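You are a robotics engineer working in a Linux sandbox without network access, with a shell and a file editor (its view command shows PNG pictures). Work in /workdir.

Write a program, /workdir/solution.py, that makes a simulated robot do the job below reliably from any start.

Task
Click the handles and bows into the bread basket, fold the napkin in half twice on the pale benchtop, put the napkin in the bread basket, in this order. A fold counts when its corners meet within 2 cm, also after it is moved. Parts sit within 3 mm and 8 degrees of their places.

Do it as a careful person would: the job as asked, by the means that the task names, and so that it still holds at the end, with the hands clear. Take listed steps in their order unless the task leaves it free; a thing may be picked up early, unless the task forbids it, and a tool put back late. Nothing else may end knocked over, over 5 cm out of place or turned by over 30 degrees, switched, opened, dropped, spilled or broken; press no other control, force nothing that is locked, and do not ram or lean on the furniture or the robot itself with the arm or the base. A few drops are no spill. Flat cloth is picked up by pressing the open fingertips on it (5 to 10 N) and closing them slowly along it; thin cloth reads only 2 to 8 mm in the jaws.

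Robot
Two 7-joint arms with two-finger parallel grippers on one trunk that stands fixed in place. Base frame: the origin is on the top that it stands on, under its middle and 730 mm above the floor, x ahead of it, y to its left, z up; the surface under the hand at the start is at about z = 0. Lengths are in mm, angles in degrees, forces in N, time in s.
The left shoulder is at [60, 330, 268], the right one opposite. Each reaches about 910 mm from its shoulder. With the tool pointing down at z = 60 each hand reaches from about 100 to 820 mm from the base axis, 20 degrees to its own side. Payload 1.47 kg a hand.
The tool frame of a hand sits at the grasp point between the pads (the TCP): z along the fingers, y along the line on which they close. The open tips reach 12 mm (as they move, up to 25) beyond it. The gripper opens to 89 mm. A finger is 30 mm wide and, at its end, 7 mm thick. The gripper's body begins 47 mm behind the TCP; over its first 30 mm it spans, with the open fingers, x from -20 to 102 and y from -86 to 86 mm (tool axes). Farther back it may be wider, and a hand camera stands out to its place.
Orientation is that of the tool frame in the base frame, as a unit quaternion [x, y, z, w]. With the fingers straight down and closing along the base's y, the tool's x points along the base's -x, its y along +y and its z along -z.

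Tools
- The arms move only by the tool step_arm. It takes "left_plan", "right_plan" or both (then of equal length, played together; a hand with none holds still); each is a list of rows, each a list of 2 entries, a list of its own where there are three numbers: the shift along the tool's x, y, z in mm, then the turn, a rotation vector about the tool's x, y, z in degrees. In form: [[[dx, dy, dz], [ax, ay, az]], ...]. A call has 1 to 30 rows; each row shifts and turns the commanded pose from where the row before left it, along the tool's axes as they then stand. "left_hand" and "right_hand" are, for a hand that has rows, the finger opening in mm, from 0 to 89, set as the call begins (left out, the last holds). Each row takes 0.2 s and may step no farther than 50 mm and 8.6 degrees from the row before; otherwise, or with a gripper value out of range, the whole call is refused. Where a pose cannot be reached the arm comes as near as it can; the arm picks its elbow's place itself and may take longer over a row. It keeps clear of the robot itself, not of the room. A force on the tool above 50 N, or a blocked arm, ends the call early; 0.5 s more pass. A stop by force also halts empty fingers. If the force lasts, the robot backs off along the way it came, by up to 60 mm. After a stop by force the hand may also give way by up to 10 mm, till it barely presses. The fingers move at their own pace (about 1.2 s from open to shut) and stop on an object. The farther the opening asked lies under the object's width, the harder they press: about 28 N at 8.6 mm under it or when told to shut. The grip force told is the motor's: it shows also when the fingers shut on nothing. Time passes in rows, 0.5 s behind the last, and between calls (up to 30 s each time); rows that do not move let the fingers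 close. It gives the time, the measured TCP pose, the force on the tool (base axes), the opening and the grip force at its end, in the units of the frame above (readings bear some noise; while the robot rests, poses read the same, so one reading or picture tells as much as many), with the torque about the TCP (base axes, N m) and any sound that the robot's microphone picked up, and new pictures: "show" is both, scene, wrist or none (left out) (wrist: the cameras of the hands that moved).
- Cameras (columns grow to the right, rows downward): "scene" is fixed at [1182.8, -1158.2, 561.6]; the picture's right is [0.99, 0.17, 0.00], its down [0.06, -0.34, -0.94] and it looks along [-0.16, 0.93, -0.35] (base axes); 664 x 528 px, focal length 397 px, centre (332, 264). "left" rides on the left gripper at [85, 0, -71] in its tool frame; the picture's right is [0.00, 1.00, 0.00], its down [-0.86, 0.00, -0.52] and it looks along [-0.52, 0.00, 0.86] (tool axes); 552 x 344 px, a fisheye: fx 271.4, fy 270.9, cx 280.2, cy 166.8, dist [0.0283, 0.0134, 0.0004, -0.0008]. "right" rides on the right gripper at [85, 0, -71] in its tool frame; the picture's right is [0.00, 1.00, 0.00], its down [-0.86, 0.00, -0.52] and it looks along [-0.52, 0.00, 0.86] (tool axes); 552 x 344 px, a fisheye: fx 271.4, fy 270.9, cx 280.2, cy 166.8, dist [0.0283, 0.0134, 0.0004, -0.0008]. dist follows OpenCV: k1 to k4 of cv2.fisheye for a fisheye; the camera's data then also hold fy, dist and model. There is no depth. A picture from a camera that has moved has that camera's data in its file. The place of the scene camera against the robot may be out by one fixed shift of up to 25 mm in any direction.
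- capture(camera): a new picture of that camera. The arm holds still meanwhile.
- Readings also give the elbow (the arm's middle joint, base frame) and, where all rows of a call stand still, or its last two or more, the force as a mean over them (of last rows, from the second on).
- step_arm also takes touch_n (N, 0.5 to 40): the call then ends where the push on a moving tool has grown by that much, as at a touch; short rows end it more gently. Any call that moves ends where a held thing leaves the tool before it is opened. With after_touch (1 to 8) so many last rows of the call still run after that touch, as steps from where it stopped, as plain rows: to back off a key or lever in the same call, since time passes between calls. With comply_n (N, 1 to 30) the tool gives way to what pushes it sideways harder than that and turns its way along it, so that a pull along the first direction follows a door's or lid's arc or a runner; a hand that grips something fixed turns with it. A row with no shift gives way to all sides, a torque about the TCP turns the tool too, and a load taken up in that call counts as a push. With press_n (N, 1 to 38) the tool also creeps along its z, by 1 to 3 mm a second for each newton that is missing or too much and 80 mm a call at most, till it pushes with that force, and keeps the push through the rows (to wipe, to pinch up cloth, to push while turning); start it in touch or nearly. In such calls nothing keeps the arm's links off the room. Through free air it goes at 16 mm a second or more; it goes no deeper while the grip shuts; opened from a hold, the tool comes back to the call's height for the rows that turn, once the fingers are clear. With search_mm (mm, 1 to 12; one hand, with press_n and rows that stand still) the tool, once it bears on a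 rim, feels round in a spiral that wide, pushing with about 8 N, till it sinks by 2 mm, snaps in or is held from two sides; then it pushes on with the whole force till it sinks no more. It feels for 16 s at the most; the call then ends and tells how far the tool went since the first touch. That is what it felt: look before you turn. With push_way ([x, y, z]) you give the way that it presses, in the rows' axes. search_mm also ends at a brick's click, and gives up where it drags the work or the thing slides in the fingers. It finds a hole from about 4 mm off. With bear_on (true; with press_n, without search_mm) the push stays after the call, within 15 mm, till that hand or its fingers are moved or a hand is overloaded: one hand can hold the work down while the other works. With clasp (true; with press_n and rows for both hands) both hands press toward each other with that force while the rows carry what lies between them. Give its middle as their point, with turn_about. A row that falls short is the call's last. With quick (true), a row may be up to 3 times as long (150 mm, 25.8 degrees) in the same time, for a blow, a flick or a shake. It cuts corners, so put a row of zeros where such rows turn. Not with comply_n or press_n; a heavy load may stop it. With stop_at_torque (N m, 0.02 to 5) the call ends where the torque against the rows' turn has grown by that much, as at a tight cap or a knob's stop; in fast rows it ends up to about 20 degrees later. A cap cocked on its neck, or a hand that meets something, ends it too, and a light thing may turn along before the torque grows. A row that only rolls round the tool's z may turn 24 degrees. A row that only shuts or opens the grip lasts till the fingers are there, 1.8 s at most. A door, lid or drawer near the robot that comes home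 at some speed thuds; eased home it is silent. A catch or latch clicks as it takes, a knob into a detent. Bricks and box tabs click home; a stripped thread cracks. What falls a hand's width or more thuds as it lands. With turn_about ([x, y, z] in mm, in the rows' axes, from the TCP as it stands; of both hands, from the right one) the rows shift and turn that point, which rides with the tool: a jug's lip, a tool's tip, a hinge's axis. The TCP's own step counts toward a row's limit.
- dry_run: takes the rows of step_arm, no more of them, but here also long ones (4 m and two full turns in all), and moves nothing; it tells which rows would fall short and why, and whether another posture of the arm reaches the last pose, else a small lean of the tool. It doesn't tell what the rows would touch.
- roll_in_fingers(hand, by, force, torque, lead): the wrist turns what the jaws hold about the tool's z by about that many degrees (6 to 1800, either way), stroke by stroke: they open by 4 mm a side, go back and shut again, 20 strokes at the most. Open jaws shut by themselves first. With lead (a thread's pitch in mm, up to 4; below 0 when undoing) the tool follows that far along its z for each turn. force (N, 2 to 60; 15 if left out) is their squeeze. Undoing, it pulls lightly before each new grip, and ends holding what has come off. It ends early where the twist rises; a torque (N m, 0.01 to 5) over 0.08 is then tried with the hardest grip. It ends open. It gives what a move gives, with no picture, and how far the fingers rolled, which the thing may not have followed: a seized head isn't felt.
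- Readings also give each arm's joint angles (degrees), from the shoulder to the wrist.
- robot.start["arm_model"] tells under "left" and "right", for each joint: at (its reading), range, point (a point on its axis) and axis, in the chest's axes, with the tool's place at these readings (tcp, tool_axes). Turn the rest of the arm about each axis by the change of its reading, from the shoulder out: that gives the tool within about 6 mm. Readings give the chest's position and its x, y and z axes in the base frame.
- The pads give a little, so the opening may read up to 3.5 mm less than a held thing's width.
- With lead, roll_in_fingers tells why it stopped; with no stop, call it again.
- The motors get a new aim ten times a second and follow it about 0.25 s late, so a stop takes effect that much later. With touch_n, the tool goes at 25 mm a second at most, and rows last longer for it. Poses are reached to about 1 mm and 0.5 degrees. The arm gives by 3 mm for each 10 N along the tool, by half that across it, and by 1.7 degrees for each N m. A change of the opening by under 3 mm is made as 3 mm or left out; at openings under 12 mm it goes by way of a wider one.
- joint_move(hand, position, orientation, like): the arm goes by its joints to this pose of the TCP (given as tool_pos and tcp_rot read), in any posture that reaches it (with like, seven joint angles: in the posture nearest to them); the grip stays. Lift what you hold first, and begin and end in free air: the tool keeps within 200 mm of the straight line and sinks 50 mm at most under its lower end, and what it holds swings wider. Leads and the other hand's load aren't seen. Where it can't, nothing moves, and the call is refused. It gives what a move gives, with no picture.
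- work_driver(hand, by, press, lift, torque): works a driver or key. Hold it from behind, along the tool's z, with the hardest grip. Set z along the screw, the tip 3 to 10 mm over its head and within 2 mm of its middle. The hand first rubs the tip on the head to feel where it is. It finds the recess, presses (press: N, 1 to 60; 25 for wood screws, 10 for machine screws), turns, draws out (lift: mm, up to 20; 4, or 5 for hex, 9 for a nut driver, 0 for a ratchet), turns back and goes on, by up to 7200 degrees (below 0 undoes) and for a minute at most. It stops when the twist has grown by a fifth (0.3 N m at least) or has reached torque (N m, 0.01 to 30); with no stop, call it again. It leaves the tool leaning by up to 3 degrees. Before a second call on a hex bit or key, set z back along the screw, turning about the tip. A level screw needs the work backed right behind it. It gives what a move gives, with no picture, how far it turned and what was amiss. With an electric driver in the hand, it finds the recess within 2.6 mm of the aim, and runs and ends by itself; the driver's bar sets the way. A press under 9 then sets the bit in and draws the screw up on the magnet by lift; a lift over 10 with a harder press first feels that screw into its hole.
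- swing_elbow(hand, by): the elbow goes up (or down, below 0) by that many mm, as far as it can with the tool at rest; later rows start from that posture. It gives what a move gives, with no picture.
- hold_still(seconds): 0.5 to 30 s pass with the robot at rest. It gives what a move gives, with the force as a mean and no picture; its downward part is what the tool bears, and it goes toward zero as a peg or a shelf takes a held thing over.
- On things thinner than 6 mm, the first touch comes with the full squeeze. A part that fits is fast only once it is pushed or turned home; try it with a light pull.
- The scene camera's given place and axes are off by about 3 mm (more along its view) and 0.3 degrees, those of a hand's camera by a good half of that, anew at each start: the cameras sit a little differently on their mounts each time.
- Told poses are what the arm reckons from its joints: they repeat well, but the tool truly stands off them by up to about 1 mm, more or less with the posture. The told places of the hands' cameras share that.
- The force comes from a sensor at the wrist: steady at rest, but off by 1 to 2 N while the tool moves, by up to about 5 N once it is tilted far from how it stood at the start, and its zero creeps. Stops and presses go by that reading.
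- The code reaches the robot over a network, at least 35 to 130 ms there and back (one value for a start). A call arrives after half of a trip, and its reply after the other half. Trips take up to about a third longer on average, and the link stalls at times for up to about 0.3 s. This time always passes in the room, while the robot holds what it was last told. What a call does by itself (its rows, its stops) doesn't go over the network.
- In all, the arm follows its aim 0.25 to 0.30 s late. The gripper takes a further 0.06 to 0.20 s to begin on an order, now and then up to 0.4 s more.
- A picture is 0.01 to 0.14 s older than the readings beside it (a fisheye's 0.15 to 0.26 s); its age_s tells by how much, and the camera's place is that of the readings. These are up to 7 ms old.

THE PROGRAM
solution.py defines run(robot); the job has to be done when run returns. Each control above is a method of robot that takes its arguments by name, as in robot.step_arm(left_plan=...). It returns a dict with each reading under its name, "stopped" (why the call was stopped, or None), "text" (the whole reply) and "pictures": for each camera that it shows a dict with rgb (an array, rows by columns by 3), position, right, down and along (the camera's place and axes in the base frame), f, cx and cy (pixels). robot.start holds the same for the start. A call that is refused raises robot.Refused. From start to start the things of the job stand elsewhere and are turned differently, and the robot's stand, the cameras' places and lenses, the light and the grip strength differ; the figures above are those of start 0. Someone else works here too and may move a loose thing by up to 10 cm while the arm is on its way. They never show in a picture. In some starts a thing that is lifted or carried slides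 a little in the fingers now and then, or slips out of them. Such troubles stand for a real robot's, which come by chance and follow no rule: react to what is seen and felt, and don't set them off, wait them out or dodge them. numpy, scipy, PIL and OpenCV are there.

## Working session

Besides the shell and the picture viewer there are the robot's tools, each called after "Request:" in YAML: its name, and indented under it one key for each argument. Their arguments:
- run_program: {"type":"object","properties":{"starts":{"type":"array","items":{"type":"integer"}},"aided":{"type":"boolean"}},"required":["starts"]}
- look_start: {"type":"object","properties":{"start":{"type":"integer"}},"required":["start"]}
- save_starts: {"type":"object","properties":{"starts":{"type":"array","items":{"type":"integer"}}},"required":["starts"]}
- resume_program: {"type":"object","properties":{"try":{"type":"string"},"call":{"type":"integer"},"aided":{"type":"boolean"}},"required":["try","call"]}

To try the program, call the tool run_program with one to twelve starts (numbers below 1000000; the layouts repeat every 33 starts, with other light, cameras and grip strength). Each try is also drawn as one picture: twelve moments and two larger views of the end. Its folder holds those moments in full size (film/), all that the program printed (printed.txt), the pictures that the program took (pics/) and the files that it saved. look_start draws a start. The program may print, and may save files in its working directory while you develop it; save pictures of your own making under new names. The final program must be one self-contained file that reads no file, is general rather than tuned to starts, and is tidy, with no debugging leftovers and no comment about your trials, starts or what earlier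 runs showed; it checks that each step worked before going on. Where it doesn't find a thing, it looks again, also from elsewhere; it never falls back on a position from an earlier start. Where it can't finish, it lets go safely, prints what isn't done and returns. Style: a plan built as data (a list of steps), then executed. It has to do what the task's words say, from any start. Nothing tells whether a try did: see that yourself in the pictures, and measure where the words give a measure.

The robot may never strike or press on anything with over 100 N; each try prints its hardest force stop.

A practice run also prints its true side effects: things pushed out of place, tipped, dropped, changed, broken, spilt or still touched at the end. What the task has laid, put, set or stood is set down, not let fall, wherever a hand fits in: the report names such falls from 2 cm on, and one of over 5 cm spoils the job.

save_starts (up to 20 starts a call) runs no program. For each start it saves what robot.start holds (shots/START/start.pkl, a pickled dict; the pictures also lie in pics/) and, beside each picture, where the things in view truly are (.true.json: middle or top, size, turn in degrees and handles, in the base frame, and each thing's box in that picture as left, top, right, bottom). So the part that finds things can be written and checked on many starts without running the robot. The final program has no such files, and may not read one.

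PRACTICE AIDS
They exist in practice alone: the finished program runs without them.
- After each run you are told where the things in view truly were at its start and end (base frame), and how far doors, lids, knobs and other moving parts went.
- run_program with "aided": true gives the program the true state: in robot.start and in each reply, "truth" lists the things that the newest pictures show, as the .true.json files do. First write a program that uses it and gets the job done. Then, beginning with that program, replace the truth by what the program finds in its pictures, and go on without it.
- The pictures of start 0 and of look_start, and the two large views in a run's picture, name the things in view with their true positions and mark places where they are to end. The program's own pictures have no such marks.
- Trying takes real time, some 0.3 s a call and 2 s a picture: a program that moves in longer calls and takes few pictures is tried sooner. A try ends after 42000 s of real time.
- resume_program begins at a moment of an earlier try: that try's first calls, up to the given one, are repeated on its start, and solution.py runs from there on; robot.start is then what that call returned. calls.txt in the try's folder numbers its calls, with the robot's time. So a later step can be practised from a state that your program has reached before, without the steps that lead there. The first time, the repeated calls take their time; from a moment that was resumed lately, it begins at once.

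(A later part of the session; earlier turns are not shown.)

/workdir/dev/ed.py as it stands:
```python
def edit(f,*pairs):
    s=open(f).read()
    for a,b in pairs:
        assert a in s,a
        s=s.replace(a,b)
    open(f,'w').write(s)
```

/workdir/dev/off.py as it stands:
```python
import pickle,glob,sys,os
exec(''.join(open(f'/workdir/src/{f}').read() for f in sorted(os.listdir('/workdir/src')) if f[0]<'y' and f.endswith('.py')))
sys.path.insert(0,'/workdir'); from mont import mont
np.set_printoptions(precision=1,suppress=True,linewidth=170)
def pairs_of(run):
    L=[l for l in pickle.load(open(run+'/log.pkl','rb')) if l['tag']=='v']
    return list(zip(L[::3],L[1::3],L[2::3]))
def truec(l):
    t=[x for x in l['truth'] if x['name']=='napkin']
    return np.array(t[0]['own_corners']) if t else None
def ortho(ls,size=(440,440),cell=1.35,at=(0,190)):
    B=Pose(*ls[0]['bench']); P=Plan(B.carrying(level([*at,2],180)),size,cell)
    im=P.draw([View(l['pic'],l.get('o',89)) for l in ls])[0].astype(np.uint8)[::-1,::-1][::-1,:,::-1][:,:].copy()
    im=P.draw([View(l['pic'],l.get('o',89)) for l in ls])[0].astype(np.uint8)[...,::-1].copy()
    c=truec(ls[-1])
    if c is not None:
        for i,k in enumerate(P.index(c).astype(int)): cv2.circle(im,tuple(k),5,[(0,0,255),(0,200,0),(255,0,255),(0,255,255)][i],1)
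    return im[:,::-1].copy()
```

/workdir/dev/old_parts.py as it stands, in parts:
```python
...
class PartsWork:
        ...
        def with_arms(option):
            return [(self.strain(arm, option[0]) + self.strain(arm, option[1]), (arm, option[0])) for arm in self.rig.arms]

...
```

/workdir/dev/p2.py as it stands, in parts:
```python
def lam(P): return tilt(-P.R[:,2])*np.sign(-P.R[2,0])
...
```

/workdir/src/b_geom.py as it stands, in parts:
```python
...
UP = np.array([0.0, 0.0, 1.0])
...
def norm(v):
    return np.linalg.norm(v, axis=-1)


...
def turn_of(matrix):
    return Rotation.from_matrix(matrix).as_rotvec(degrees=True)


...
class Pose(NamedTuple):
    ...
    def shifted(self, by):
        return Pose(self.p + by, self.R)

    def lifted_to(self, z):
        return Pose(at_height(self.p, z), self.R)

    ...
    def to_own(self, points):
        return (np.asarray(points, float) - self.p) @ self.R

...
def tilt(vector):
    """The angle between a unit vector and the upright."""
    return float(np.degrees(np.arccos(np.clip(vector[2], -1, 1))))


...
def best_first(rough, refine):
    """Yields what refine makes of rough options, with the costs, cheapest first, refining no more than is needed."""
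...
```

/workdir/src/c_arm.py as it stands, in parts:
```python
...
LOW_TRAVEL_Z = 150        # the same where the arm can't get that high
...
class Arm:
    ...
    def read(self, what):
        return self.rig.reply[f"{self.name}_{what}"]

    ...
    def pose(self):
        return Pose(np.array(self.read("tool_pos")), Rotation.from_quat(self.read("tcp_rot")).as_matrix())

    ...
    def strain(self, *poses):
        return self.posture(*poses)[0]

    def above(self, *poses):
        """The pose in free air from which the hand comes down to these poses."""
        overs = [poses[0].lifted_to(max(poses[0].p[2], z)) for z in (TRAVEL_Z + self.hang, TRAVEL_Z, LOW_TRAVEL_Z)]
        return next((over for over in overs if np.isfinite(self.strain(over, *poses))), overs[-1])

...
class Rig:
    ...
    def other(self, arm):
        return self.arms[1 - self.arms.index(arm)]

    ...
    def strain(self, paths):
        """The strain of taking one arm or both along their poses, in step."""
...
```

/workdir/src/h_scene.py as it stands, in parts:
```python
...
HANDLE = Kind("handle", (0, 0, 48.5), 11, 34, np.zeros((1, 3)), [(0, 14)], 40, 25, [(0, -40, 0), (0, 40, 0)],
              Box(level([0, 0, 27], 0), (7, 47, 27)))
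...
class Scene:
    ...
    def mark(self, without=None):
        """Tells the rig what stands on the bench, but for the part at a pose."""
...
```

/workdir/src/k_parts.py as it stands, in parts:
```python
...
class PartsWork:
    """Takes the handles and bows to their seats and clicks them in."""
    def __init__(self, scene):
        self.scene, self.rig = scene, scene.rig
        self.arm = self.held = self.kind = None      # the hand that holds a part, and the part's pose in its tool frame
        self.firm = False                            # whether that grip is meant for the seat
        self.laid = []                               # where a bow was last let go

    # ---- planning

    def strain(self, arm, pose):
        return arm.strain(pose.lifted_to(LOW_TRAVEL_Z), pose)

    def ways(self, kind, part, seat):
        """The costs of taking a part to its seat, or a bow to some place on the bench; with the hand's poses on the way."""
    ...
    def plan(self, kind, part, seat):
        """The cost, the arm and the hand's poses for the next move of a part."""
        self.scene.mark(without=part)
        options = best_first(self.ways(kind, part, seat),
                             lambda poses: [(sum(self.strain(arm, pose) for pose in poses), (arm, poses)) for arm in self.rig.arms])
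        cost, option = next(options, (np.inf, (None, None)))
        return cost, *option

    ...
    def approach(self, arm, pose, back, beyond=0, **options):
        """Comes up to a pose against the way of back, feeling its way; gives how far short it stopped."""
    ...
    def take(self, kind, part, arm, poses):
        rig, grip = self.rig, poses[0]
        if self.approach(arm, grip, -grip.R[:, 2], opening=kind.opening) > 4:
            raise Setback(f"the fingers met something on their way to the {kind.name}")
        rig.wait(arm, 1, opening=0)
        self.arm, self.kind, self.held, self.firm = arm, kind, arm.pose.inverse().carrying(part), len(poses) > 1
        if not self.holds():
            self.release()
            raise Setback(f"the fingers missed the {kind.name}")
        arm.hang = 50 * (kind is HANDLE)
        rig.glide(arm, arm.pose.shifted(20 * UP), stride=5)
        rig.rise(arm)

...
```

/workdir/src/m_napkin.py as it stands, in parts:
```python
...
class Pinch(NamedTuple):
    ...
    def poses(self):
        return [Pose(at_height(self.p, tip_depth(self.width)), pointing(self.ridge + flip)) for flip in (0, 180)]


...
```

```bash
cd /workdir && cat dev/mockparts.py && cat dev/plog.py dev/p2.py && cat sum.sh
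```

```text
exec(open('/workdir/dev/mock.py').read())
import sys
TB=pickle.load(open('/workdir/dev/truebows.pkl','rb'))
for n in map(int,sys.argv[1:]):
    m,rig,ts=mock(n); sc=Scene(rig); sc.board,sc.basket=ts.board,ts.basket; c=rig.bench.to_own(ts.napkin_at); sc.heap=Box(rig.bench.carrying(level([c[0],c[1],0],0)),(60,150,40)); sc.mark()
    world=[Pose(*b) for b in TB[n]]; W=PartsWork(sc)
    locate=lambda views,edges,*a:(ts.board if edges is BOARD_EDGES else ts.basket,0.7)
    bows_in=lambda views:list(world)
    W.measure=lambda:None; dark_spot=lambda v,p:(p,1)
    def take(kind,part,arm,poses):
        m.grip=kind.width; print(' ',kind.name[0],arm.name[0],'t%.0f'%tilt(part.R[:,2]),len(poses),end=';'); PartsWork.take(W,kind,part,arm,poses); world[:]=[b for b in world if b is not part]
    def release():
        b=W.arm.pose.carrying(W.held)
        if b.p[2]<30: world.append(lying(b.p,heading(b.R[:,0]),90) if tilt(b.R[:,2])>100 else b.shifted(4*UP))
        rig.snapped=b.p[2]<30 or len(sc.filled)!=3; PartsWork.release(W)
        if not rig.snapped: world.append(b)
    def press(arm,*p):
        PartsWork.press(W,arm,*p)
        if len(p)>1: rig.snapped=True; world.pop()
    W.press=press; W.take=take; W.release=release; t0=time.time()
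    import io; o=io.StringIO()
    with contextlib.redirect_stdout(o): left=execute(parts_steps(W))
    print(' '.join(x.split('done:')[0] for x in o.getvalue().split('\n')),end=''); print(n,'left',len(left),'t %.0f'%m.s['t'],'calls',m.calls,'cpu %.0f'%(time.time()-t0))
# ---- dev logging for real-scene runs
import sys
TRUTH={}
def _see(self,arm):
    r=self.robot.capture(camera=arm.name); self.truth=r.get('truth') or []; self.pic=r['pictures'][arm.name]
    for n in {t['name'] for t in self.truth}: TRUTH[n]=[t for t in self.truth if t['name']==n]
    LOG.append(dict(tag=TAG[0],pic=self.pic,truth=self.truth,t=self.reply['t'],bench=tuple(self.bench) if self.bench else None,o=arm.opening,arm=arm.name,tool=tuple(arm.pose),mount=tuple(arm.mount)))
    return View(self.pic,arm.opening,arm.mount)
Rig.see=_see; TAG=['']; OUT={}
def I(v): return str(np.round(v).astype(int).tolist()).replace(' ','')
def F(v): return str(np.round(np.asarray(v,float),1).tolist()).replace(' ','')
def err(name,pose,period=360):
    ts=[t for t in TRUTH.get(name,[]) if 'centre' in t]
    if not ts: return '?'
    t=min(ts,key=lambda t:apart(t['centre'],pose.p)); return F(pose.to_own(t['centre'])[:2])+'y%.1f'%wrap(t['yaw']-heading(pose.R[:,0]),period)
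def berr(b):
    ts=TRUTH.get('twine bow',[])
    if not ts: return '?'
    c=b.to_base([0,0,-9.5]); t=min(ts,key=lambda t:norm(t['centre']-c))
    return 't%.0f(%d) d%s y%.0f'%(tilt(b.R[:,2]),t['tilt'],F(t['centre']-c),wrap(t['yaw']-heading(b.R[:,0]),180))
def logged(fn):
    def run(robot):
        out=sys.stdout; sys.stdout=open('log.txt','w',buffering=1); t0=time.process_time()
        for t in robot.start.get('truth') or []: TRUTH.setdefault(t['name'],[]).append(t)
        try: guarded(fn)(robot)
        finally:
            print('cpu %.0f'%(time.process_time()-t0)); pickle.dump(LOG,open('log.pkl','wb')); pickle.dump(OUT,open('out.pkl','wb')); sys.stdout=out
    return run
def lam(P): return tilt(-P.R[:,2])*np.sign(-P.R[2,0])
def after(cls,name,fn):
    old=getattr(cls,name)
    def new(self,*a,**k):
        TAG[0]=name; r=old(self,*a,**k); fn(self,r,*a,**k); return r
    setattr(cls,name,new)
def T(W): return '%.0f'%W.rig.reply['t']
after(PartsWork,'take',lambda W,r,kind,part,arm,poses:print(' ',T(W),'take',arm.name[0],'l%.0f'%lam(poses[0])+0,'hold',I([W.held.p[0],24-W.held.p[2]]),'o',arm.opening,berr(part) if kind is TWINE_BOW else ''))
_m=PartsWork.measure
def measure(W):
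    h=W.held; TAG[0]='measure'; _m(W); LOG[-1].update(prior=tuple(h),held=tuple(W.held)); print('   measure',F(W.held.p-h.p),I(turn_of(h.R.T@W.held.R)),berr(W.arm.pose.carrying(W.held)),'o',W.arm.opening)
PartsWork.measure=measure
after(PartsWork,'approach',lambda W,r,arm,pose,back,**k:print('    approach l%.0f short %.1f'%(lam(pose),r),'F',I(arm.force)) if abs(r)>1.5 or 'beyond' in k else None)
after(PartsWork,'lay',lambda W,r,seat:print('   laid',I(W.rig.bench.to_own(W.laid[0])[:2])))
after(PartsWork,'insert',lambda W,r,seat:print('   in',T(W),'dz %.1f'%(W.arm.pose.carrying(W.held).p[2]-seat.place.p[2]),'basket',err('bread basket',W.scene.basket),[x.split(': ')[-1] for x in extra(W.rig.reply) if 'first touch' in x or 'heard' in x]))
after(PartsWork,'press',lambda W,r,arm,*p:print('   pressed',p[-1],T(W),W.rig.snapped,'dz %.1f'%(arm.pose.carrying(W.held).p[2]-(46 if W.kind is HANDLE else 58)) if W.arm else 'z %.0f'%arm.pose.p[2],'o',arm.opening))
def report(sc):
    TAG[0]='end'; sc.find_basket(); b=[t for t in TRUTH['bread basket'] if 'centre' in t][0]; K=level(at_height(b['centre'],0),b['yaw'])
    print('END',T(sc),'basket',I(sc.rig.bench.to_own(K.p)[:2]),round(wrap(b['yaw']-sc.yaw)),[I(K.to_own(t['centre']))+'y%dt%d'%(wrap(t['yaw']-b['yaw'],180),t['tilt']) for t in sc.rig.truth if t['name'] in('rope handle','twine bow')])
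@logged
def run(robot):
    rig=Rig(robot); sc=Scene(rig); TAG[0]='survey'; sc.survey()
    left=execute(parts_steps(PartsWork(sc))); report(sc)
#!/bin/bash
# sum.sh run : short summary of parts logs
for d in /workdir/runs/$1_*; do echo "== $(basename $d) $(grep -c '^done' $d/log.txt) done"; grep -v '^done\|^cpu' $d/log.txt | grep "${2:-setback\|EXC\|!!\|END}" | cut -c1-${3:-200}; done
```

```bash
cd /workdir && cat dev/mock.py | head -80; cat dev/ed.py; cat mk.sh
```

```text
exec(open('/workdir/dev/off.py').read()); exec(open('/workdir/dev/dbg.py').read()); exec(open('/workdir/dev/ts.py').read())
import json,copy
class Mock:
    class Refused(Exception): pass
    def __init__(self,n):
        self.start=pickle.load(open(f'/workdir/shots/{n}/start.pkl','rb'))
        self.T=[];
        for f in sorted(glob.glob(f'/workdir/shots/{n}/**/*.true.json',recursive=True)):
            for t in json.load(open(f))['things']:
                if not any(t['name']==o['name'] and t.get('centre',t.get('top'))==o.get('centre',o.get('top')) for o in self.T): self.T.append(t)
        self.s={k:v for k,v in self.start.items() if k!='pictures'}; self.rig=None; self.grip=2.0; self.calls=0
    def setq(self,arm,q):
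        P=arm.chain(q)[0]; self.s[arm.name+'_joint angles']=np.degrees(q).tolist()
    def setp(self,arm,P):
        self.s[arm.name+'_tool_pos']=P.p.tolist(); self.s[arm.name+'_tcp_rot']=Rotation.from_matrix(P.R).as_quat().tolist()
    def out(self): self.s['stopped']=None; self.s['text']=''; self.calls+=1; return dict(self.s)
    def step_arm(self,**a):
        if a.get('touch_n') and 'left_plan' in a and 'right_plan' in a:
            n=max(0,int((283-apart(*[x.pose.p for x in self.rig.arms]))/10)); a={**a,'left_plan':a['left_plan'][:min(n,2)],'right_plan':a['right_plan'][:min(n,2)]}
        for arm in self.rig.arms:
            P=arm.pose; q=arm.joints
            for sh,sp in a.get(arm.name+'_plan',[]):
                P=Pose(P.to_base(sh),P.R@turn(sp)); q2=arm.solve(P,q)
                if q2 is None: print('   MOCK unreachable',arm.name,self.rig.bench.to_own(P.p).round())
                else: q=q2
            self.setp(arm,P); self.setq(arm,q)
            if arm.name+'_hand' in a: self.s[arm.name+'_opening']=max(a[arm.name+'_hand'],self.grip)
        self.s['t']+=0.5+0.2*max(len(a.get(n+'_plan',[])) for n in('left','right'))
        return self.out()
    def joint_move(self,hand,position,orientation,like):
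        arm=[a for a in self.rig.arms if a.name==hand][0]
        self.setp(arm,Pose(np.array(position),Rotation.from_quat(orientation).as_matrix())); self.setq(arm,np.radians(like)); self.s['t']+=2.5; return self.out()
    def dry_run(self,**a): return {'text':''}
    def hold_still(self,**a): return self.out()
def mock(n):
    m=Mock(n); rig=Rig(m); m.rig=rig; rig.bench=true_bench(m.T); rig.see=lambda arm:None
    return m,rig,TrueScene(rig,m.T)
def edit(f,*pairs):
    s=open(f).read()
    for a,b in pairs:
        assert a in s,a
        s=s.replace(a,b)
    open(f,'w').write(s)
#!/bin/bash
cd /workdir; cat src/[a-y]_*.py "$@" > solution.py; python3 -m py_compile solution.py
```

```bash
cd /workdir && cat > /tmp/e.py <<'E'
exec(open('dev/ed.py').read())
edit('dev/mockparts.py',("    W.press=press;","""    def approach(arm,pose,back,beyond=0,**k):
        try: PartsWork.approach(W,arm,pose,back,**k)
        except Setback:
            print('AP',arm.name,rig.bench.to_own(pose.p).round(),round(tilt(-pose.R[:,2])),W.strain(arm,pose),arm.strain(arm.above(pose.shifted(20*back),pose),pose.shifted(20*back),pose)); raise
        return 0
    W.approach=approach; W.press=press;"""))
E
python3 /tmp/e.py; timeout 500 python3 dev/mockparts.py 6 31 2>&1 | cut -c1-900
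```

```text
  h r t0 2;   h r t0 2;   b r t90 2;AP right [-327.  227.   43.] 40 3.0047418521870055 inf setback (click in the left bow): the right arm can't get there   b r t90 2;AP right [-327.  227.   43.] 40 3.0047418521870055 inf setback (click in the left bow): the right arm can't get there   b r t90 2;AP right [-327.  227.   43.] 40 3.0047418521870055 inf setback (click in the left bow): the right arm can't get there   b r t90 2;AP right [-327.  227.   43.] 40 3.0047418521870055 inf setback (click in the left bow): the right arm can't get there   b r t90 2;AP right [-327.  227.   43.] 40 3.0047418521870055 inf setback (click in the left bow): the right arm can't get there   b r t90 2;AP right [-327.  227.   43.] 40 3.0047418521870055 inf setback (click in the left bow): the right arm can't get there   b r t90 2;AP right [-327.  227.   43.] 40 3.0047418521870055 inf setback (click in the left bo
  h r t0 2;   h r t0 2;   b r t0 2;   b r t90 1;AP right [-337.  155.   43.] 30 1.394198994429345 inf setback (click in the middle bow): the right arm can't get there   b r t90 1;AP right [-337.  155.   43.] 30 1.394198994429345 inf setback (click in the middle bow): the right arm can't get there   b r t90 1;AP right [-337.  155.   43.] 30 1.394198994429345 inf setback (click in the middle bow): the right arm can't get there   b r t90 1;AP right [-337.  155.   43.] 30 1.394198994429345 inf setback (click in the middle bow): the right arm can't get there   b r t90 1;AP right [-337.  155.   43.] 30 1.394198994429345 inf setback (click in the middle bow): the right arm can't get there   b r t90 1;AP right [-337.  155.   43.] 30 1.394198994429345 inf setback (click in the middle bow): the right arm can't get there   b r t90 1;AP right [-337.  155.   43.] 30 1.394198994429345 inf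 setback (cli
```

```bash
cd /workdir && cat > /tmp/e.py <<'E'
exec(open('dev/ed.py').read())
edit('src/k_parts.py',
("""    def strain(self, arm, pose):
        return arm.strain(pose.lifted_to(LOW_TRAVEL_Z), pose)
""","""    def strain(self, arm, pose, back=UP):
        \"\"\"The cost of coming up to a pose; it is higher where that has gone wrong before.\"\"\"
        start = pose.shifted(20 * back)
        failures = sum(one is arm and norm(other.p - pose.p) < 20 and norm(turn_of(other.R.T @ pose.R)) < 15 for one, other in self.failed)
        return arm.strain(start.lifted_to(LOW_TRAVEL_Z), start, pose) + 4 * failures
"""),
("""        self.laid = []                               # where a bow was last let go
""","""        self.laid = []                               # where a bow was last let go
        self.failed = []                             # the arms and poses with which a part was missed
"""),
("""        self.scene.mark(without=part)
        options = best_first(self.ways(kind, part, seat),
                             lambda poses: [(sum(self.strain(arm, pose) for pose in poses), (arm, poses)) for arm in self.rig.arms])
        cost, option = next(options, (np.inf, (None, None)))
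""","""        def with_arms(poses):
            return [(sum(map(self.strain, (arm, arm), poses, (-poses[0].R[:, 2], UP))), (arm, poses)) for arm in self.rig.arms]

        self.scene.mark(without=part)
        cost, option = next(best_first(self.ways(kind, part, seat), with_arms), (np.inf, (None, None)))
"""),
("""        rig, grip = self.rig, poses[0]
""","""        rig, grip = self.rig, poses[0]
        self.failed.append((arm, grip))
"""),
("""        arm.hang = 50 * (kind is HANDLE)
""","""        self.failed.pop()
        arm.hang = 50 * (kind is HANDLE)
"""))
E
python3 /tmp/e.py; (timeout 550 python3 dev/mockparts.py 6 5 2>&1 | cut -c1-500) & timeout 550 python3 dev/mockparts.py 31 0 2>&1 | cut -c1-500; wait
```

```text
  h r t0 2;   h r t0 2;   b r t0 2;   b r t90 1;  b r t66 2;   b r t180 1;  b r t90 2; 31 left 0 t 327 calls 198 cpu 13
  h r t0 2;   h r t0 2;   b r t52 2;   b r t90 2;   b r t180 1;  b r t90 2; 0 left 0 t 292 calls 177 cpu 11
  h r t0 2;   h r t0 2;   b r t90 1;  b r t66 2;   b r t90 1;  b r t66 2;   b r t54 1;  b r t66 2; 6 left 0 t 368 calls 221 cpu 14
  h r t0 2;   h r t0 2;   MOCK unreachable right [-396.  117.  190.]    MOCK unreachable right [-396.  117.  190.]    b r t0 2;   b r t96 1;  b r t66 2;   b r t180 1;  b l t90 2; 5 left 0 t 335 calls 201 cpu 13
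```

```bash
cd /workdir && ./mk.sh dev/dbg.py dev/plog.py dev/p2.py
```

```text
(no output)
```

Request:
run_program:
  starts: [99,103,109,116,117,119]
  aided: true

```text
start 99: the program ran to its end; ended at 97 s after 52 calls; force stops 0; side effects: bb handle1 is still touched; picture: runs/093_start99/film.png
truly, at the start (base frame, mm): rope handle middle [727.0, -399.0, 44.0], turned 127.0 degrees; rope handle middle [697.0, -359.0, 44.0], turned 127.0 degrees; twine bow middle [600.0, -175.0, 10.0], turned -1.0 degrees; twine bow middle [540.0, -291.0, 14.0], turned -55.0 degrees; twine bow middle [633.0, -356.0, 19.0], turned -54.0 degrees; napkin middle [361.0, -149.0, 13.0], its own corners [[512.0, -134.0, 2.0], [431.0, -145.0, 1.0], [192.0, -148.0, 1.0], [344.0, -217.0, 1.0]], 29% lying open; pale benchtop top [276.0, -247.0, 0.0], turned 135.0 degrees; bread basket top [187.0, 103.0, 5.0], turned 135.0 degrees; bread basket middle [187.0, 103.0, 23.0], turned 135.0 degrees; wound flower pot middle [283.0, -657.0, 38.0], turned 135.0 degrees; handle board middle [661.0, -311.0, 11.0], turned 127.0 degrees
truly, at the end (base frame, mm): rope handle middle [727.0, -399.0, 44.0], turned 127.0 degrees; rope handle middle [696.0, -360.0, 203.0], turned 127.0 degrees; twine bow middle [600.0, -175.0, 10.0], turned -1.0 degrees; twine bow middle [540.0, -291.0, 14.0], turned -55.0 degrees; twine bow middle [633.0, -356.0, 19.0], turned -54.0 degrees; napkin middle [361.0, -149.0, 13.0], its own corners [[512.0, -134.0, 2.0], [431.0, -145.0, 1.0], [192.0, -148.0, 1.0], [344.0, -217.0, 1.0]], 29% lying open; pale benchtop top [276.0, -247.0, 0.0], turned 135.0 degrees; bread basket top [187.0, 103.0, 5.0], turned 135.0 degrees; handle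 board middle [661.0, -311.0, 11.0], turned 127.0 degrees

start 103: the program ran to its end; ended at 95 s after 53 calls; force stops 0; side effects: bb handle1 is still touched; picture: runs/093_start103/film.png
truly, at the start (base frame, mm): rope handle middle [411.0, -567.0, 44.0], turned 91.0 degrees; rope handle middle [409.0, -517.0, 44.0], turned 91.0 degrees; twine bow middle [339.0, -362.0, 17.0], turned -45.0 degrees; twine bow middle [473.0, -417.0, 19.0], turned -103.0 degrees; twine bow middle [445.0, -322.0, 19.0], turned -47.0 degrees; napkin middle [241.0, -151.0, 15.0], its own corners [[370.0, -219.0, 1.0], [311.0, -204.0, 1.0], [131.0, -47.0, 1.0], [212.0, -187.0, 7.0]], 24% lying open; pale benchtop top [170.0, -120.0, 0.0], turned 90.0 degrees; bread basket top [355.0, 190.0, 5.0], turned 90.0 degrees; bread basket middle [355.0, 190.0, 23.0], turned 90.0 degrees
truly, at the end (base frame, mm): rope handle middle [411.0, -567.0, 44.0], turned 91.0 degrees; rope handle middle [410.0, -517.0, 202.0], turned 91.0 degrees; twine bow middle [339.0, -362.0, 17.0], turned -45.0 degrees; twine bow middle [473.0, -417.0, 19.0], turned -103.0 degrees; twine bow middle [445.0, -322.0, 19.0], turned -47.0 degrees; napkin middle [241.0, -151.0, 15.0], its own corners [[370.0, -219.0, 1.0], [311.0, -204.0, 1.0], [131.0, -47.0, 1.0], [212.0, -187.0, 7.0]], 24% lying open; pale benchtop top [170.0, -120.0, 0.0], turned 90.0 degrees; bread basket top [355.0, 190.0, 5.0], turned 90.0 degrees; handle board middle [408.0, -457.0, 11.0], turned 91.0 degrees

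start 109: the program ran to its end; ended at 94 s after 51 calls; force stops 0; side effects: bb handle1 is still touched; picture: runs/093_start109/film.png
truly, at the start (base frame, mm): rope handle middle [712.0, -369.0, 44.0], turned 126.0 degrees; rope handle middle [682.0, -328.0, 44.0], turned 126.0 degrees; twine bow middle [528.0, -258.0, 14.0], turned -60.0 degrees; twine bow middle [568.0, -307.0, 14.0], turned -87.0 degrees; twine bow middle [677.0, -271.0, 24.0], turned 39.0 degrees; napkin middle [362.0, -197.0, 12.0], its own corners [[487.0, -123.0, 1.0], [428.0, -176.0, 1.0], [213.0, -252.0, 1.0], [396.0, -248.0, 1.0]], 27% lying open; pale benchtop top [276.0, -247.0, 0.0], turned 135.0 degrees; bread basket top [187.0, 103.0, 5.0], turned 135.0 degrees; wound flower pot middle [283.0, -657.0, 38.0], turned 135.0 degrees; handle board middle [647.0, -279.0, 11.0], turned 126.0 degrees; lantern foot middle [389.0, -764.0, 83.0], turned 135.0 degrees; bread basket middle [187.0, 103.0, 23.0], turned 135.0 degrees
truly, at the end (base frame, mm): rope handle middle [712.0, -369.0, 44.0], turned 126.0 degrees; rope handle middle [682.0, -328.0, 203.0], turned 125.0 degrees; twine bow middle [528.0, -258.0, 14.0], turned -60.0 degrees; twine bow middle [568.0, -307.0, 14.0], turned -87.0 degrees; twine bow middle [677.0, -271.0, 24.0], turned 39.0 degrees; napkin middle [362.0, -197.0, 12.0], its own corners [[487.0, -123.0, 1.0], [428.0, -176.0, 1.0], [213.0, -252.0, 1.0], [396.0, -248.0, 1.0]], 27% lying open; pale benchtop top [276.0, -247.0, 0.0], turned 135.0 degrees; bread basket top [187.0, 103.0, 5.0], turned 135.0 degrees; handle board middle [647.0, -279.0, 11.0], turned 126.0 degrees

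start 116: the program ran to its end; ended at 84 s after 43 calls; force stops 0; side effects: bb handle1 is still touched; picture: runs/093_start116/film.png
truly, at the start (base frame, mm): rope handle middle [399.0, -200.0, 44.0], turned 99.0 degrees; rope handle middle [392.0, -151.0, 44.0], turned 99.0 degrees; twine bow middle [305.0, 10.0, 19.0], turned 176.0 degrees; twine bow middle [409.0, -37.0, 25.0], turned 99.0 degrees; twine bow middle [418.0, 35.0, 19.0], turned 180.0 degrees; napkin middle [253.0, 190.0, 14.0], its own corners [[396.0, 155.0, 1.0], [322.0, 159.0, 1.0], [102.0, 259.0, 1.0], [259.0, 126.0, 1.0]], 31% lying open; pale benchtop top [120.0, 230.0, 0.0], turned 90.0 degrees; bread basket top [305.0, 540.0, 5.0], turned 90.0 degrees; handle board middle [382.0, -92.0, 11.0], turned 99.0 degrees; bread basket middle [305.0, 540.0, 23.0], turned 90.0 degrees
truly, at the end (base frame, mm): rope handle middle [399.0, -200.0, 44.0], turned 99.0 degrees; rope handle middle [392.0, -150.0, 202.0], turned 100.0 degrees; twine bow middle [305.0, 10.0, 19.0], turned 176.0 degrees; twine bow middle [409.0, -37.0, 25.0], turned 99.0 degrees; twine bow middle [418.0, 35.0, 19.0], turned 180.0 degrees; napkin middle [253.0, 190.0, 14.0], its own corners [[396.0, 155.0, 1.0], [322.0, 159.0, 1.0], [102.0, 259.0, 1.0], [259.0, 126.0, 1.0]], 31% lying open; pale benchtop top [120.0, 230.0, 0.0], turned 90.0 degrees; bread basket top [305.0, 540.0, 5.0], turned 90.0 degrees; handle board middle [382.0, -92.0, 11.0], turned 99.0 degrees

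start 117: the program ran to its end; ended at 100 s after 52 calls; force stops 0; side effects: bb handle1 is still touched; picture: runs/093_start117/film.png
truly, at the start (base frame, mm): rope handle middle [329.0, -607.0, 44.0], turned 88.0 degrees; rope handle middle [331.0, -557.0, 44.0], turned 88.0 degrees; twine bow middle [379.0, -370.0, 19.0], turned 17.0 degrees; twine bow middle [310.0, -363.0, 19.0], turned 42.0 degrees; napkin middle [131.0, -168.0, 16.0], its own corners [[253.0, -235.0, 1.0], [198.0, -221.0, 1.0], [-18.0, -93.0, 1.0], [117.0, -207.0, 9.0]], 26% lying open; pale benchtop top [120.0, -170.0, 0.0], turned 90.0 degrees; bread basket top [305.0, 140.0, 5.0], turned 90.0 degrees; lantern foot middle [-165.0, -615.0, 83.0], turned 90.0 degrees; bread basket middle [305.0, 140.0, 23.0], turned 90.0 degrees; dyed twine ball middle [-225.0, -735.0, 34.0], turned -50.0 degrees; wound flower pot middle [-165.0, -465.0, 38.0], turned 90.0 degrees; handle board middle [333.0, -497.0, 11.0], turned 88.0 degrees
truly, at the end (base frame, mm): rope handle middle [329.0, -607.0, 44.0], turned 88.0 degrees; rope handle middle [332.0, -557.0, 202.0], turned 88.0 degrees; twine bow middle [326.0, -526.0, 19.0], turned 7.0 degrees; twine bow middle [379.0, -370.0, 19.0], turned 17.0 degrees; twine bow middle [310.0, -363.0, 19.0], turned 42.0 degrees; napkin middle [131.0, -168.0, 16.0], its own corners [[253.0, -235.0, 1.0], [198.0, -221.0, 1.0], [-18.0, -93.0, 1.0], [117.0, -207.0, 9.0]], 26% lying open; pale benchtop top [120.0, -170.0, 0.0], turned 90.0 degrees; bread basket top [305.0, 140.0, 5.0], turned 90.0 degrees; handle board middle [333.0, -497.0, 11.0], turned 88.0 degrees

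start 119: the program ran to its end; ended at 98 s after 53 calls; force stops 0; side effects: bb handle1 is still touched; picture: runs/093_start119/film.png
truly, at the start (base frame, mm): rope handle middle [370.0, -499.0, 44.0], turned 86.0 degrees; rope handle middle [374.0, -449.0, 44.0], turned 86.0 degrees; twine bow middle [415.0, -258.0, 16.0], turned -160.0 degrees; twine bow middle [417.0, -341.0, 25.0], turned 86.0 degrees; twine bow middle [346.0, -246.0, 10.0], turned -64.0 degrees; napkin middle [241.0, -78.0, 14.0], its own corners [[370.0, -173.0, 1.0], [303.0, -131.0, 1.0], [110.0, 34.0, 1.0], [184.0, -138.0, 1.0]], 29% lying open; pale benchtop top [120.0, -70.0, 0.0], turned 90.0 degrees; bread basket top [305.0, 240.0, 5.0], turned 90.0 degrees; handle board middle [378.0, -389.0, 11.0], turned 86.0 degrees; bread basket middle [305.0, 240.0, 23.0], turned 90.0 degrees
truly, at the end (base frame, mm): rope handle middle [370.0, -499.0, 44.0], turned 86.0 degrees; rope handle middle [373.0, -449.0, 203.0], turned 86.0 degrees; twine bow middle [415.0, -258.0, 16.0], turned -160.0 degrees; twine bow middle [417.0, -341.0, 25.0], turned 86.0 degrees; twine bow middle [346.0, -246.0, 10.0], turned -64.0 degrees; napkin middle [241.0, -78.0, 14.0], its own corners [[370.0, -173.0, 1.0], [303.0, -131.0, 1.0], [110.0, 34.0, 1.0], [184.0, -138.0, 1.0]], 29% lying open; pale benchtop top [120.0, -70.0, 0.0], turned 90.0 degrees; bread basket top [305.0, 240.0, 5.0], turned 90.0 degrees; handle board middle [378.0, -389.0, 11.0], turned 86.0 degrees
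```

```bash
cd /workdir; ls runs | tail -1; ./sum.sh $(ls runs | tail -1 | cut -d_ -f1)
```

```text
093_start99
== 093_start103 0 done
EXC TypeError('can only concatenate str (not "int") to str') [('run', 1914), ('execute', 1779), ('click_in', 1363), ('set_in', 1351), ('fetch_handle', 1329), ('new', 1896), ('<lambda>', 1899)]
== 093_start109 0 done
EXC TypeError('can only concatenate str (not "int") to str') [('run', 1914), ('execute', 1779), ('click_in', 1363), ('set_in', 1351), ('fetch_handle', 1329), ('new', 1896), ('<lambda>', 1899)]
== 093_start116 0 done
EXC TypeError('can only concatenate str (not "int") to str') [('run', 1914), ('execute', 1779), ('click_in', 1363), ('set_in', 1351), ('fetch_handle', 1329), ('new', 1896), ('<lambda>', 1899)]
== 093_start117 0 done
EXC TypeError('can only concatenate str (not "int") to str') [('run', 1914), ('execute', 1779), ('click_in', 1363), ('set_in', 1351), ('fetch_handle', 1329), ('new', 1896), ('<lambda>', 1899)]
== 093_start119 0 done
EXC TypeError('can only concatenate str (not "int") to str') [('run', 1914), ('execute', 1779), ('click_in', 1363), ('set_in', 1351), ('fetch_handle', 1329), ('new', 1896), ('<lambda>', 1899)]
== 093_start99 0 done
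EXC TypeError('can only concatenate str (not "int") to str') [('run', 1914), ('execute', 1779), ('click_in', 1363), ('set_in', 1351), ('fetch_handle', 1329), ('new', 1896), ('<lambda>', 1899)]
```

```bash
cd /workdir && sed -i "s/%lam(poses\[0\])+0,/%lam(poses[0]),/" dev/plog.py && python3 - <<'E'
exec(open('dev/ed.py').read())
edit('dev/plog.py',("TAG[0]=name; r=old(self,*a,**k); fn(self,r,*a,**k); return r","""TAG[0]=name; r=old(self,*a,**k)
        try: fn(self,r,*a,**k)
        except Exception as e: print('logerr',name,repr(e))
        return r"""))
E
grep -n "def extra" -A6 dev/dbg.py; ./mk.sh dev/dbg.py dev/plog.py dev/p2.py
```

```text
4:def extra(l):
5-    return [x[:200] for x in l['text'].split('\n') if not x.startswith(('left_','right_','t:','chest')) and 'joints allow' not in x and 'stops so far' not in x]
6-def say(arm,tag=''):
7-    l=arm.rig.reply
8-    print(tag,arm.name[0],'t',l['t'],'p',arm.pose.p,'F',arm.force,'o',arm.opening,'g',arm.read('gripper_force'),extra(l) or '')
9-def true_bench(truth):
10-    t=[t for t in truth if t['name']=='pale benchtop'][0]
Traceback (most recent call last):
  File "<stdin>", line 2, in <module>
  File "<string>", line 4, in edit
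AssertionError: TAG[0]=name; r=old(self,*a,**k); fn(self,r,*a,**k); return r
```

Request:
run_program:
  starts: [99,103,109,116,117,119]
  aided: true

```text
start 99: the program ran to its end; ended at 93 s after 51 calls; force stops 0; side effects: bb handle1 is still touched; picture: runs/094_start99/film.png
truly, at the start (base frame, mm): rope handle middle [727.0, -399.0, 44.0], turned 127.0 degrees; rope handle middle [697.0, -359.0, 44.0], turned 127.0 degrees; twine bow middle [600.0, -175.0, 10.0], turned -1.0 degrees; twine bow middle [540.0, -291.0, 14.0], turned -55.0 degrees; twine bow middle [633.0, -356.0, 19.0], turned -54.0 degrees; napkin middle [361.0, -149.0, 13.0], its own corners [[512.0, -134.0, 2.0], [431.0, -145.0, 1.0], [192.0, -148.0, 1.0], [344.0, -217.0, 1.0]], 29% lying open; pale benchtop top [276.0, -247.0, 0.0], turned 135.0 degrees; bread basket top [187.0, 103.0, 5.0], turned 135.0 degrees; bread basket middle [187.0, 103.0, 23.0], turned 135.0 degrees; wound flower pot middle [283.0, -657.0, 38.0], turned 135.0 degrees; handle board middle [661.0, -311.0, 11.0], turned 127.0 degrees
truly, at the end (base frame, mm): rope handle middle [727.0, -399.0, 44.0], turned 127.0 degrees; rope handle middle [696.0, -361.0, 203.0], turned 127.0 degrees; twine bow middle [600.0, -175.0, 10.0], turned -1.0 degrees; twine bow middle [540.0, -291.0, 14.0], turned -55.0 degrees; twine bow middle [633.0, -356.0, 19.0], turned -54.0 degrees; napkin middle [361.0, -149.0, 13.0], its own corners [[512.0, -134.0, 2.0], [431.0, -145.0, 1.0], [192.0, -148.0, 1.0], [344.0, -217.0, 1.0]], 29% lying open; pale benchtop top [276.0, -247.0, 0.0], turned 135.0 degrees; bread basket top [187.0, 103.0, 5.0], turned 135.0 degrees; handle board middle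 [661.0, -311.0, 11.0], turned 127.0 degrees

start 103: the program ran to its end; ended at 94 s after 51 calls; force stops 0; side effects: bb handle1 is still touched; picture: runs/094_start103/film.png
truly, at the start (base frame, mm): rope handle middle [411.0, -567.0, 44.0], turned 91.0 degrees; rope handle middle [409.0, -517.0, 44.0], turned 91.0 degrees; twine bow middle [339.0, -362.0, 17.0], turned -45.0 degrees; twine bow middle [473.0, -417.0, 19.0], turned -103.0 degrees; twine bow middle [445.0, -322.0, 19.0], turned -47.0 degrees; napkin middle [241.0, -151.0, 15.0], its own corners [[370.0, -219.0, 1.0], [311.0, -204.0, 1.0], [131.0, -47.0, 1.0], [212.0, -187.0, 7.0]], 24% lying open; pale benchtop top [170.0, -120.0, 0.0], turned 90.0 degrees; bread basket top [355.0, 190.0, 5.0], turned 90.0 degrees; bread basket middle [355.0, 190.0, 23.0], turned 90.0 degrees
truly, at the end (base frame, mm): rope handle middle [411.0, -567.0, 44.0], turned 91.0 degrees; rope handle middle [410.0, -517.0, 202.0], turned 91.0 degrees; twine bow middle [339.0, -362.0, 17.0], turned -45.0 degrees; twine bow middle [473.0, -417.0, 19.0], turned -103.0 degrees; twine bow middle [445.0, -322.0, 19.0], turned -47.0 degrees; napkin middle [241.0, -151.0, 15.0], its own corners [[370.0, -219.0, 1.0], [311.0, -204.0, 1.0], [131.0, -47.0, 1.0], [212.0, -187.0, 7.0]], 24% lying open; pale benchtop top [170.0, -120.0, 0.0], turned 90.0 degrees; bread basket top [355.0, 190.0, 5.0], turned 90.0 degrees; handle board middle [408.0, -457.0, 11.0], turned 91.0 degrees

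start 109: the program ran to its end; ended at 97 s after 52 calls; force stops 0; side effects: bb handle1 is still touched; picture: runs/094_start109/film.png
truly, at the start (base frame, mm): rope handle middle [712.0, -369.0, 44.0], turned 126.0 degrees; rope handle middle [682.0, -328.0, 44.0], turned 126.0 degrees; twine bow middle [528.0, -258.0, 14.0], turned -60.0 degrees; twine bow middle [568.0, -307.0, 14.0], turned -87.0 degrees; twine bow middle [677.0, -271.0, 24.0], turned 39.0 degrees; napkin middle [362.0, -197.0, 12.0], its own corners [[487.0, -123.0, 1.0], [428.0, -176.0, 1.0], [213.0, -252.0, 1.0], [396.0, -248.0, 1.0]], 27% lying open; pale benchtop top [276.0, -247.0, 0.0], turned 135.0 degrees; bread basket top [187.0, 103.0, 5.0], turned 135.0 degrees; wound flower pot middle [283.0, -657.0, 38.0], turned 135.0 degrees; handle board middle [647.0, -279.0, 11.0], turned 126.0 degrees; lantern foot middle [389.0, -764.0, 83.0], turned 135.0 degrees; bread basket middle [187.0, 103.0, 23.0], turned 135.0 degrees
truly, at the end (base frame, mm): rope handle middle [712.0, -369.0, 44.0], turned 126.0 degrees; rope handle middle [682.0, -328.0, 202.0], turned 126.0 degrees; twine bow middle [528.0, -258.0, 14.0], turned -60.0 degrees; twine bow middle [568.0, -307.0, 14.0], turned -87.0 degrees; twine bow middle [677.0, -271.0, 24.0], turned 39.0 degrees; napkin middle [362.0, -197.0, 12.0], its own corners [[487.0, -123.0, 1.0], [428.0, -176.0, 1.0], [213.0, -252.0, 1.0], [396.0, -248.0, 1.0]], 27% lying open; pale benchtop top [276.0, -247.0, 0.0], turned 135.0 degrees; bread basket top [187.0, 103.0, 5.0], turned 135.0 degrees; handle board middle [647.0, -279.0, 11.0], turned 126.0 degrees

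start 116: the program ran to its end; ended at 85 s after 43 calls; force stops 0; side effects: bb handle1 is still touched; picture: runs/094_start116/film.png
truly, at the start (base frame, mm): rope handle middle [399.0, -200.0, 44.0], turned 99.0 degrees; rope handle middle [392.0, -151.0, 44.0], turned 99.0 degrees; twine bow middle [305.0, 10.0, 19.0], turned 176.0 degrees; twine bow middle [409.0, -37.0, 25.0], turned 99.0 degrees; twine bow middle [418.0, 35.0, 19.0], turned 180.0 degrees; napkin middle [253.0, 190.0, 14.0], its own corners [[396.0, 155.0, 1.0], [322.0, 159.0, 1.0], [102.0, 259.0, 1.0], [259.0, 126.0, 1.0]], 31% lying open; pale benchtop top [120.0, 230.0, 0.0], turned 90.0 degrees; bread basket top [305.0, 540.0, 5.0], turned 90.0 degrees; handle board middle [382.0, -92.0, 11.0], turned 99.0 degrees; bread basket middle [305.0, 540.0, 23.0], turned 90.0 degrees
truly, at the end (base frame, mm): rope handle middle [399.0, -200.0, 44.0], turned 99.0 degrees; rope handle middle [391.0, -152.0, 202.0], turned 99.0 degrees; twine bow middle [305.0, 10.0, 19.0], turned 176.0 degrees; twine bow middle [409.0, -37.0, 25.0], turned 99.0 degrees; twine bow middle [418.0, 35.0, 19.0], turned 180.0 degrees; napkin middle [253.0, 190.0, 14.0], its own corners [[396.0, 155.0, 1.0], [322.0, 159.0, 1.0], [102.0, 259.0, 1.0], [259.0, 126.0, 1.0]], 31% lying open; pale benchtop top [120.0, 230.0, 0.0], turned 90.0 degrees; bread basket top [305.0, 540.0, 5.0], turned 90.0 degrees; handle board middle [382.0, -92.0, 11.0], turned 99.0 degrees

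start 117: the program ran to its end; ended at 102 s after 53 calls; force stops 0; side effects: bb handle1 is still touched; picture: runs/094_start117/film.png
truly, at the start (base frame, mm): rope handle middle [329.0, -607.0, 44.0], turned 88.0 degrees; rope handle middle [331.0, -557.0, 44.0], turned 88.0 degrees; twine bow middle [379.0, -370.0, 19.0], turned 17.0 degrees; twine bow middle [310.0, -363.0, 19.0], turned 42.0 degrees; napkin middle [131.0, -168.0, 16.0], its own corners [[253.0, -235.0, 1.0], [198.0, -221.0, 1.0], [-18.0, -93.0, 1.0], [117.0, -207.0, 9.0]], 26% lying open; pale benchtop top [120.0, -170.0, 0.0], turned 90.0 degrees; bread basket top [305.0, 140.0, 5.0], turned 90.0 degrees; lantern foot middle [-165.0, -615.0, 83.0], turned 90.0 degrees; bread basket middle [305.0, 140.0, 23.0], turned 90.0 degrees; dyed twine ball middle [-225.0, -735.0, 34.0], turned -50.0 degrees; wound flower pot middle [-165.0, -465.0, 38.0], turned 90.0 degrees; handle board middle [333.0, -497.0, 11.0], turned 88.0 degrees
truly, at the end (base frame, mm): rope handle middle [329.0, -607.0, 44.0], turned 88.0 degrees; rope handle middle [331.0, -556.0, 202.0], turned 88.0 degrees; twine bow middle [326.0, -526.0, 19.0], turned 7.0 degrees; twine bow middle [379.0, -370.0, 19.0], turned 17.0 degrees; twine bow middle [310.0, -363.0, 19.0], turned 42.0 degrees; napkin middle [131.0, -168.0, 16.0], its own corners [[253.0, -235.0, 1.0], [198.0, -221.0, 1.0], [-18.0, -93.0, 1.0], [117.0, -207.0, 9.0]], 26% lying open; pale benchtop top [120.0, -170.0, 0.0], turned 90.0 degrees; bread basket top [305.0, 140.0, 5.0], turned 90.0 degrees; handle board middle [333.0, -497.0, 11.0], turned 88.0 degrees

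start 119: the program ran to its end; ended at 99 s after 53 calls; force stops 0; side effects: bb handle1 is still touched; picture: runs/094_start119/film.png
truly, at the start (base frame, mm): rope handle middle [370.0, -499.0, 44.0], turned 86.0 degrees; rope handle middle [374.0, -449.0, 44.0], turned 86.0 degrees; twine bow middle [415.0, -258.0, 16.0], turned -160.0 degrees; twine bow middle [417.0, -341.0, 25.0], turned 86.0 degrees; twine bow middle [346.0, -246.0, 10.0], turned -64.0 degrees; napkin middle [241.0, -78.0, 14.0], its own corners [[370.0, -173.0, 1.0], [303.0, -131.0, 1.0], [110.0, 34.0, 1.0], [184.0, -138.0, 1.0]], 29% lying open; pale benchtop top [120.0, -70.0, 0.0], turned 90.0 degrees; bread basket top [305.0, 240.0, 5.0], turned 90.0 degrees; handle board middle [378.0, -389.0, 11.0], turned 86.0 degrees; bread basket middle [305.0, 240.0, 23.0], turned 90.0 degrees
truly, at the end (base frame, mm): rope handle middle [370.0, -499.0, 44.0], turned 86.0 degrees; rope handle middle [374.0, -448.0, 203.0], turned 86.0 degrees; twine bow middle [415.0, -258.0, 16.0], turned -160.0 degrees; twine bow middle [417.0, -341.0, 25.0], turned 86.0 degrees; twine bow middle [346.0, -246.0, 10.0], turned -64.0 degrees; napkin middle [241.0, -78.0, 14.0], its own corners [[370.0, -173.0, 1.0], [303.0, -131.0, 1.0], [110.0, 34.0, 1.0], [184.0, -138.0, 1.0]], 29% lying open; pale benchtop top [120.0, -70.0, 0.0], turned 90.0 degrees; bread basket top [305.0, 240.0, 5.0], turned 90.0 degrees; handle board middle [378.0, -389.0, 11.0], turned 86.0 degrees
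```

```bash
cd /workdir; ./sum.sh $(ls runs | tail -1 | cut -d_ -f1)
```

```text
== 094_start103 0 done
EXC TypeError('can only concatenate str (not "int") to str') [('run', 1914), ('execute', 1779), ('click_in', 1363), ('set_in', 1351), ('fetch_handle', 1329), ('new', 1896), ('<lambda>', 1899)]
== 094_start109 0 done
EXC TypeError('can only concatenate str (not "int") to str') [('run', 1914), ('execute', 1779), ('click_in', 1363), ('set_in', 1351), ('fetch_handle', 1329), ('new', 1896), ('<lambda>', 1899)]
== 094_start116 0 done
EXC TypeError('can only concatenate str (not "int") to str') [('run', 1914), ('execute', 1779), ('click_in', 1363), ('set_in', 1351), ('fetch_handle', 1329), ('new', 1896), ('<lambda>', 1899)]
== 094_start117 0 done
EXC TypeError('can only concatenate str (not "int") to str') [('run', 1914), ('execute', 1779), ('click_in', 1363), ('set_in', 1351), ('fetch_handle', 1329), ('new', 1896), ('<lambda>', 1899)]
== 094_start119 0 done
EXC TypeError('can only concatenate str (not "int") to str') [('run', 1914), ('execute', 1779), ('click_in', 1363), ('set_in', 1351), ('fetch_handle', 1329), ('new', 1896), ('<lambda>', 1899)]
== 094_start99 0 done
EXC TypeError('can only concatenate str (not "int") to str') [('run', 1914), ('execute', 1779), ('click_in', 1363), ('set_in', 1351), ('fetch_handle', 1329), ('new', 1896), ('<lambda>', 1899)]
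```

```bash
cd /workdir && grep -n "TAG\[0\]=name\|'take'" dev/plog.py dev/dbg.py dev/p2.py | cut -c1-260; ls -la dev/plog.py; sed -n 1896,1899p solution.py | cut -c1-250
```

```text
dev/p2.py:5:        TAG[0]=name; r=old(self,*a,**k); fn(self,r,*a,**k); return r
dev/p2.py:8:after(PartsWork,'take',lambda W,r,kind,part,arm,poses:print(' ',T(W),'take',arm.name[0],'l%.0f'%lam(poses[0])+0,'hold',I([W.held.p[0],24-W.held.p[2]]),'o',arm.opening,berr(part) if kind is TWINE_BOW else ''))
-rw-r--r-- 1 agent agent 1657 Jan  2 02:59 dev/plog.py
        TAG[0]=name; r=old(self,*a,**k); fn(self,r,*a,**k); return r
    setattr(cls,name,new)
def T(W): return '%.0f'%W.rig.reply['t']
after(PartsWork,'take',lambda W,r,kind,part,arm,poses:print(' ',T(W),'take',arm.name[0],'l%.0f'%lam(poses[0])+0,'hold',I([W.held.p[0],24-W.held.p[2]]),'o',arm.opening,berr(part) if kind is TWINE_BOW else ''))
```

```bash
cd /workdir && python3 - <<'E'
exec(open('dev/ed.py').read())
edit('dev/p2.py',("%lam(poses[0])+0,","%lam(poses[0]),"),("TAG[0]=name; r=old(self,*a,**k); fn(self,r,*a,**k); return r","""TAG[0]=name; r=old(self,*a,**k)
        try: fn(self,r,*a,**k)
        except Exception as e: print('logerr',name,repr(e))
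        return r"""))
E
./mk.sh dev/dbg.py dev/plog.py dev/p2.py && grep -c logerr solution.py; python3 -m pyflakes solution.py 2>&1 | head
```

```text
1
python3.13: No module named pyflakes
```

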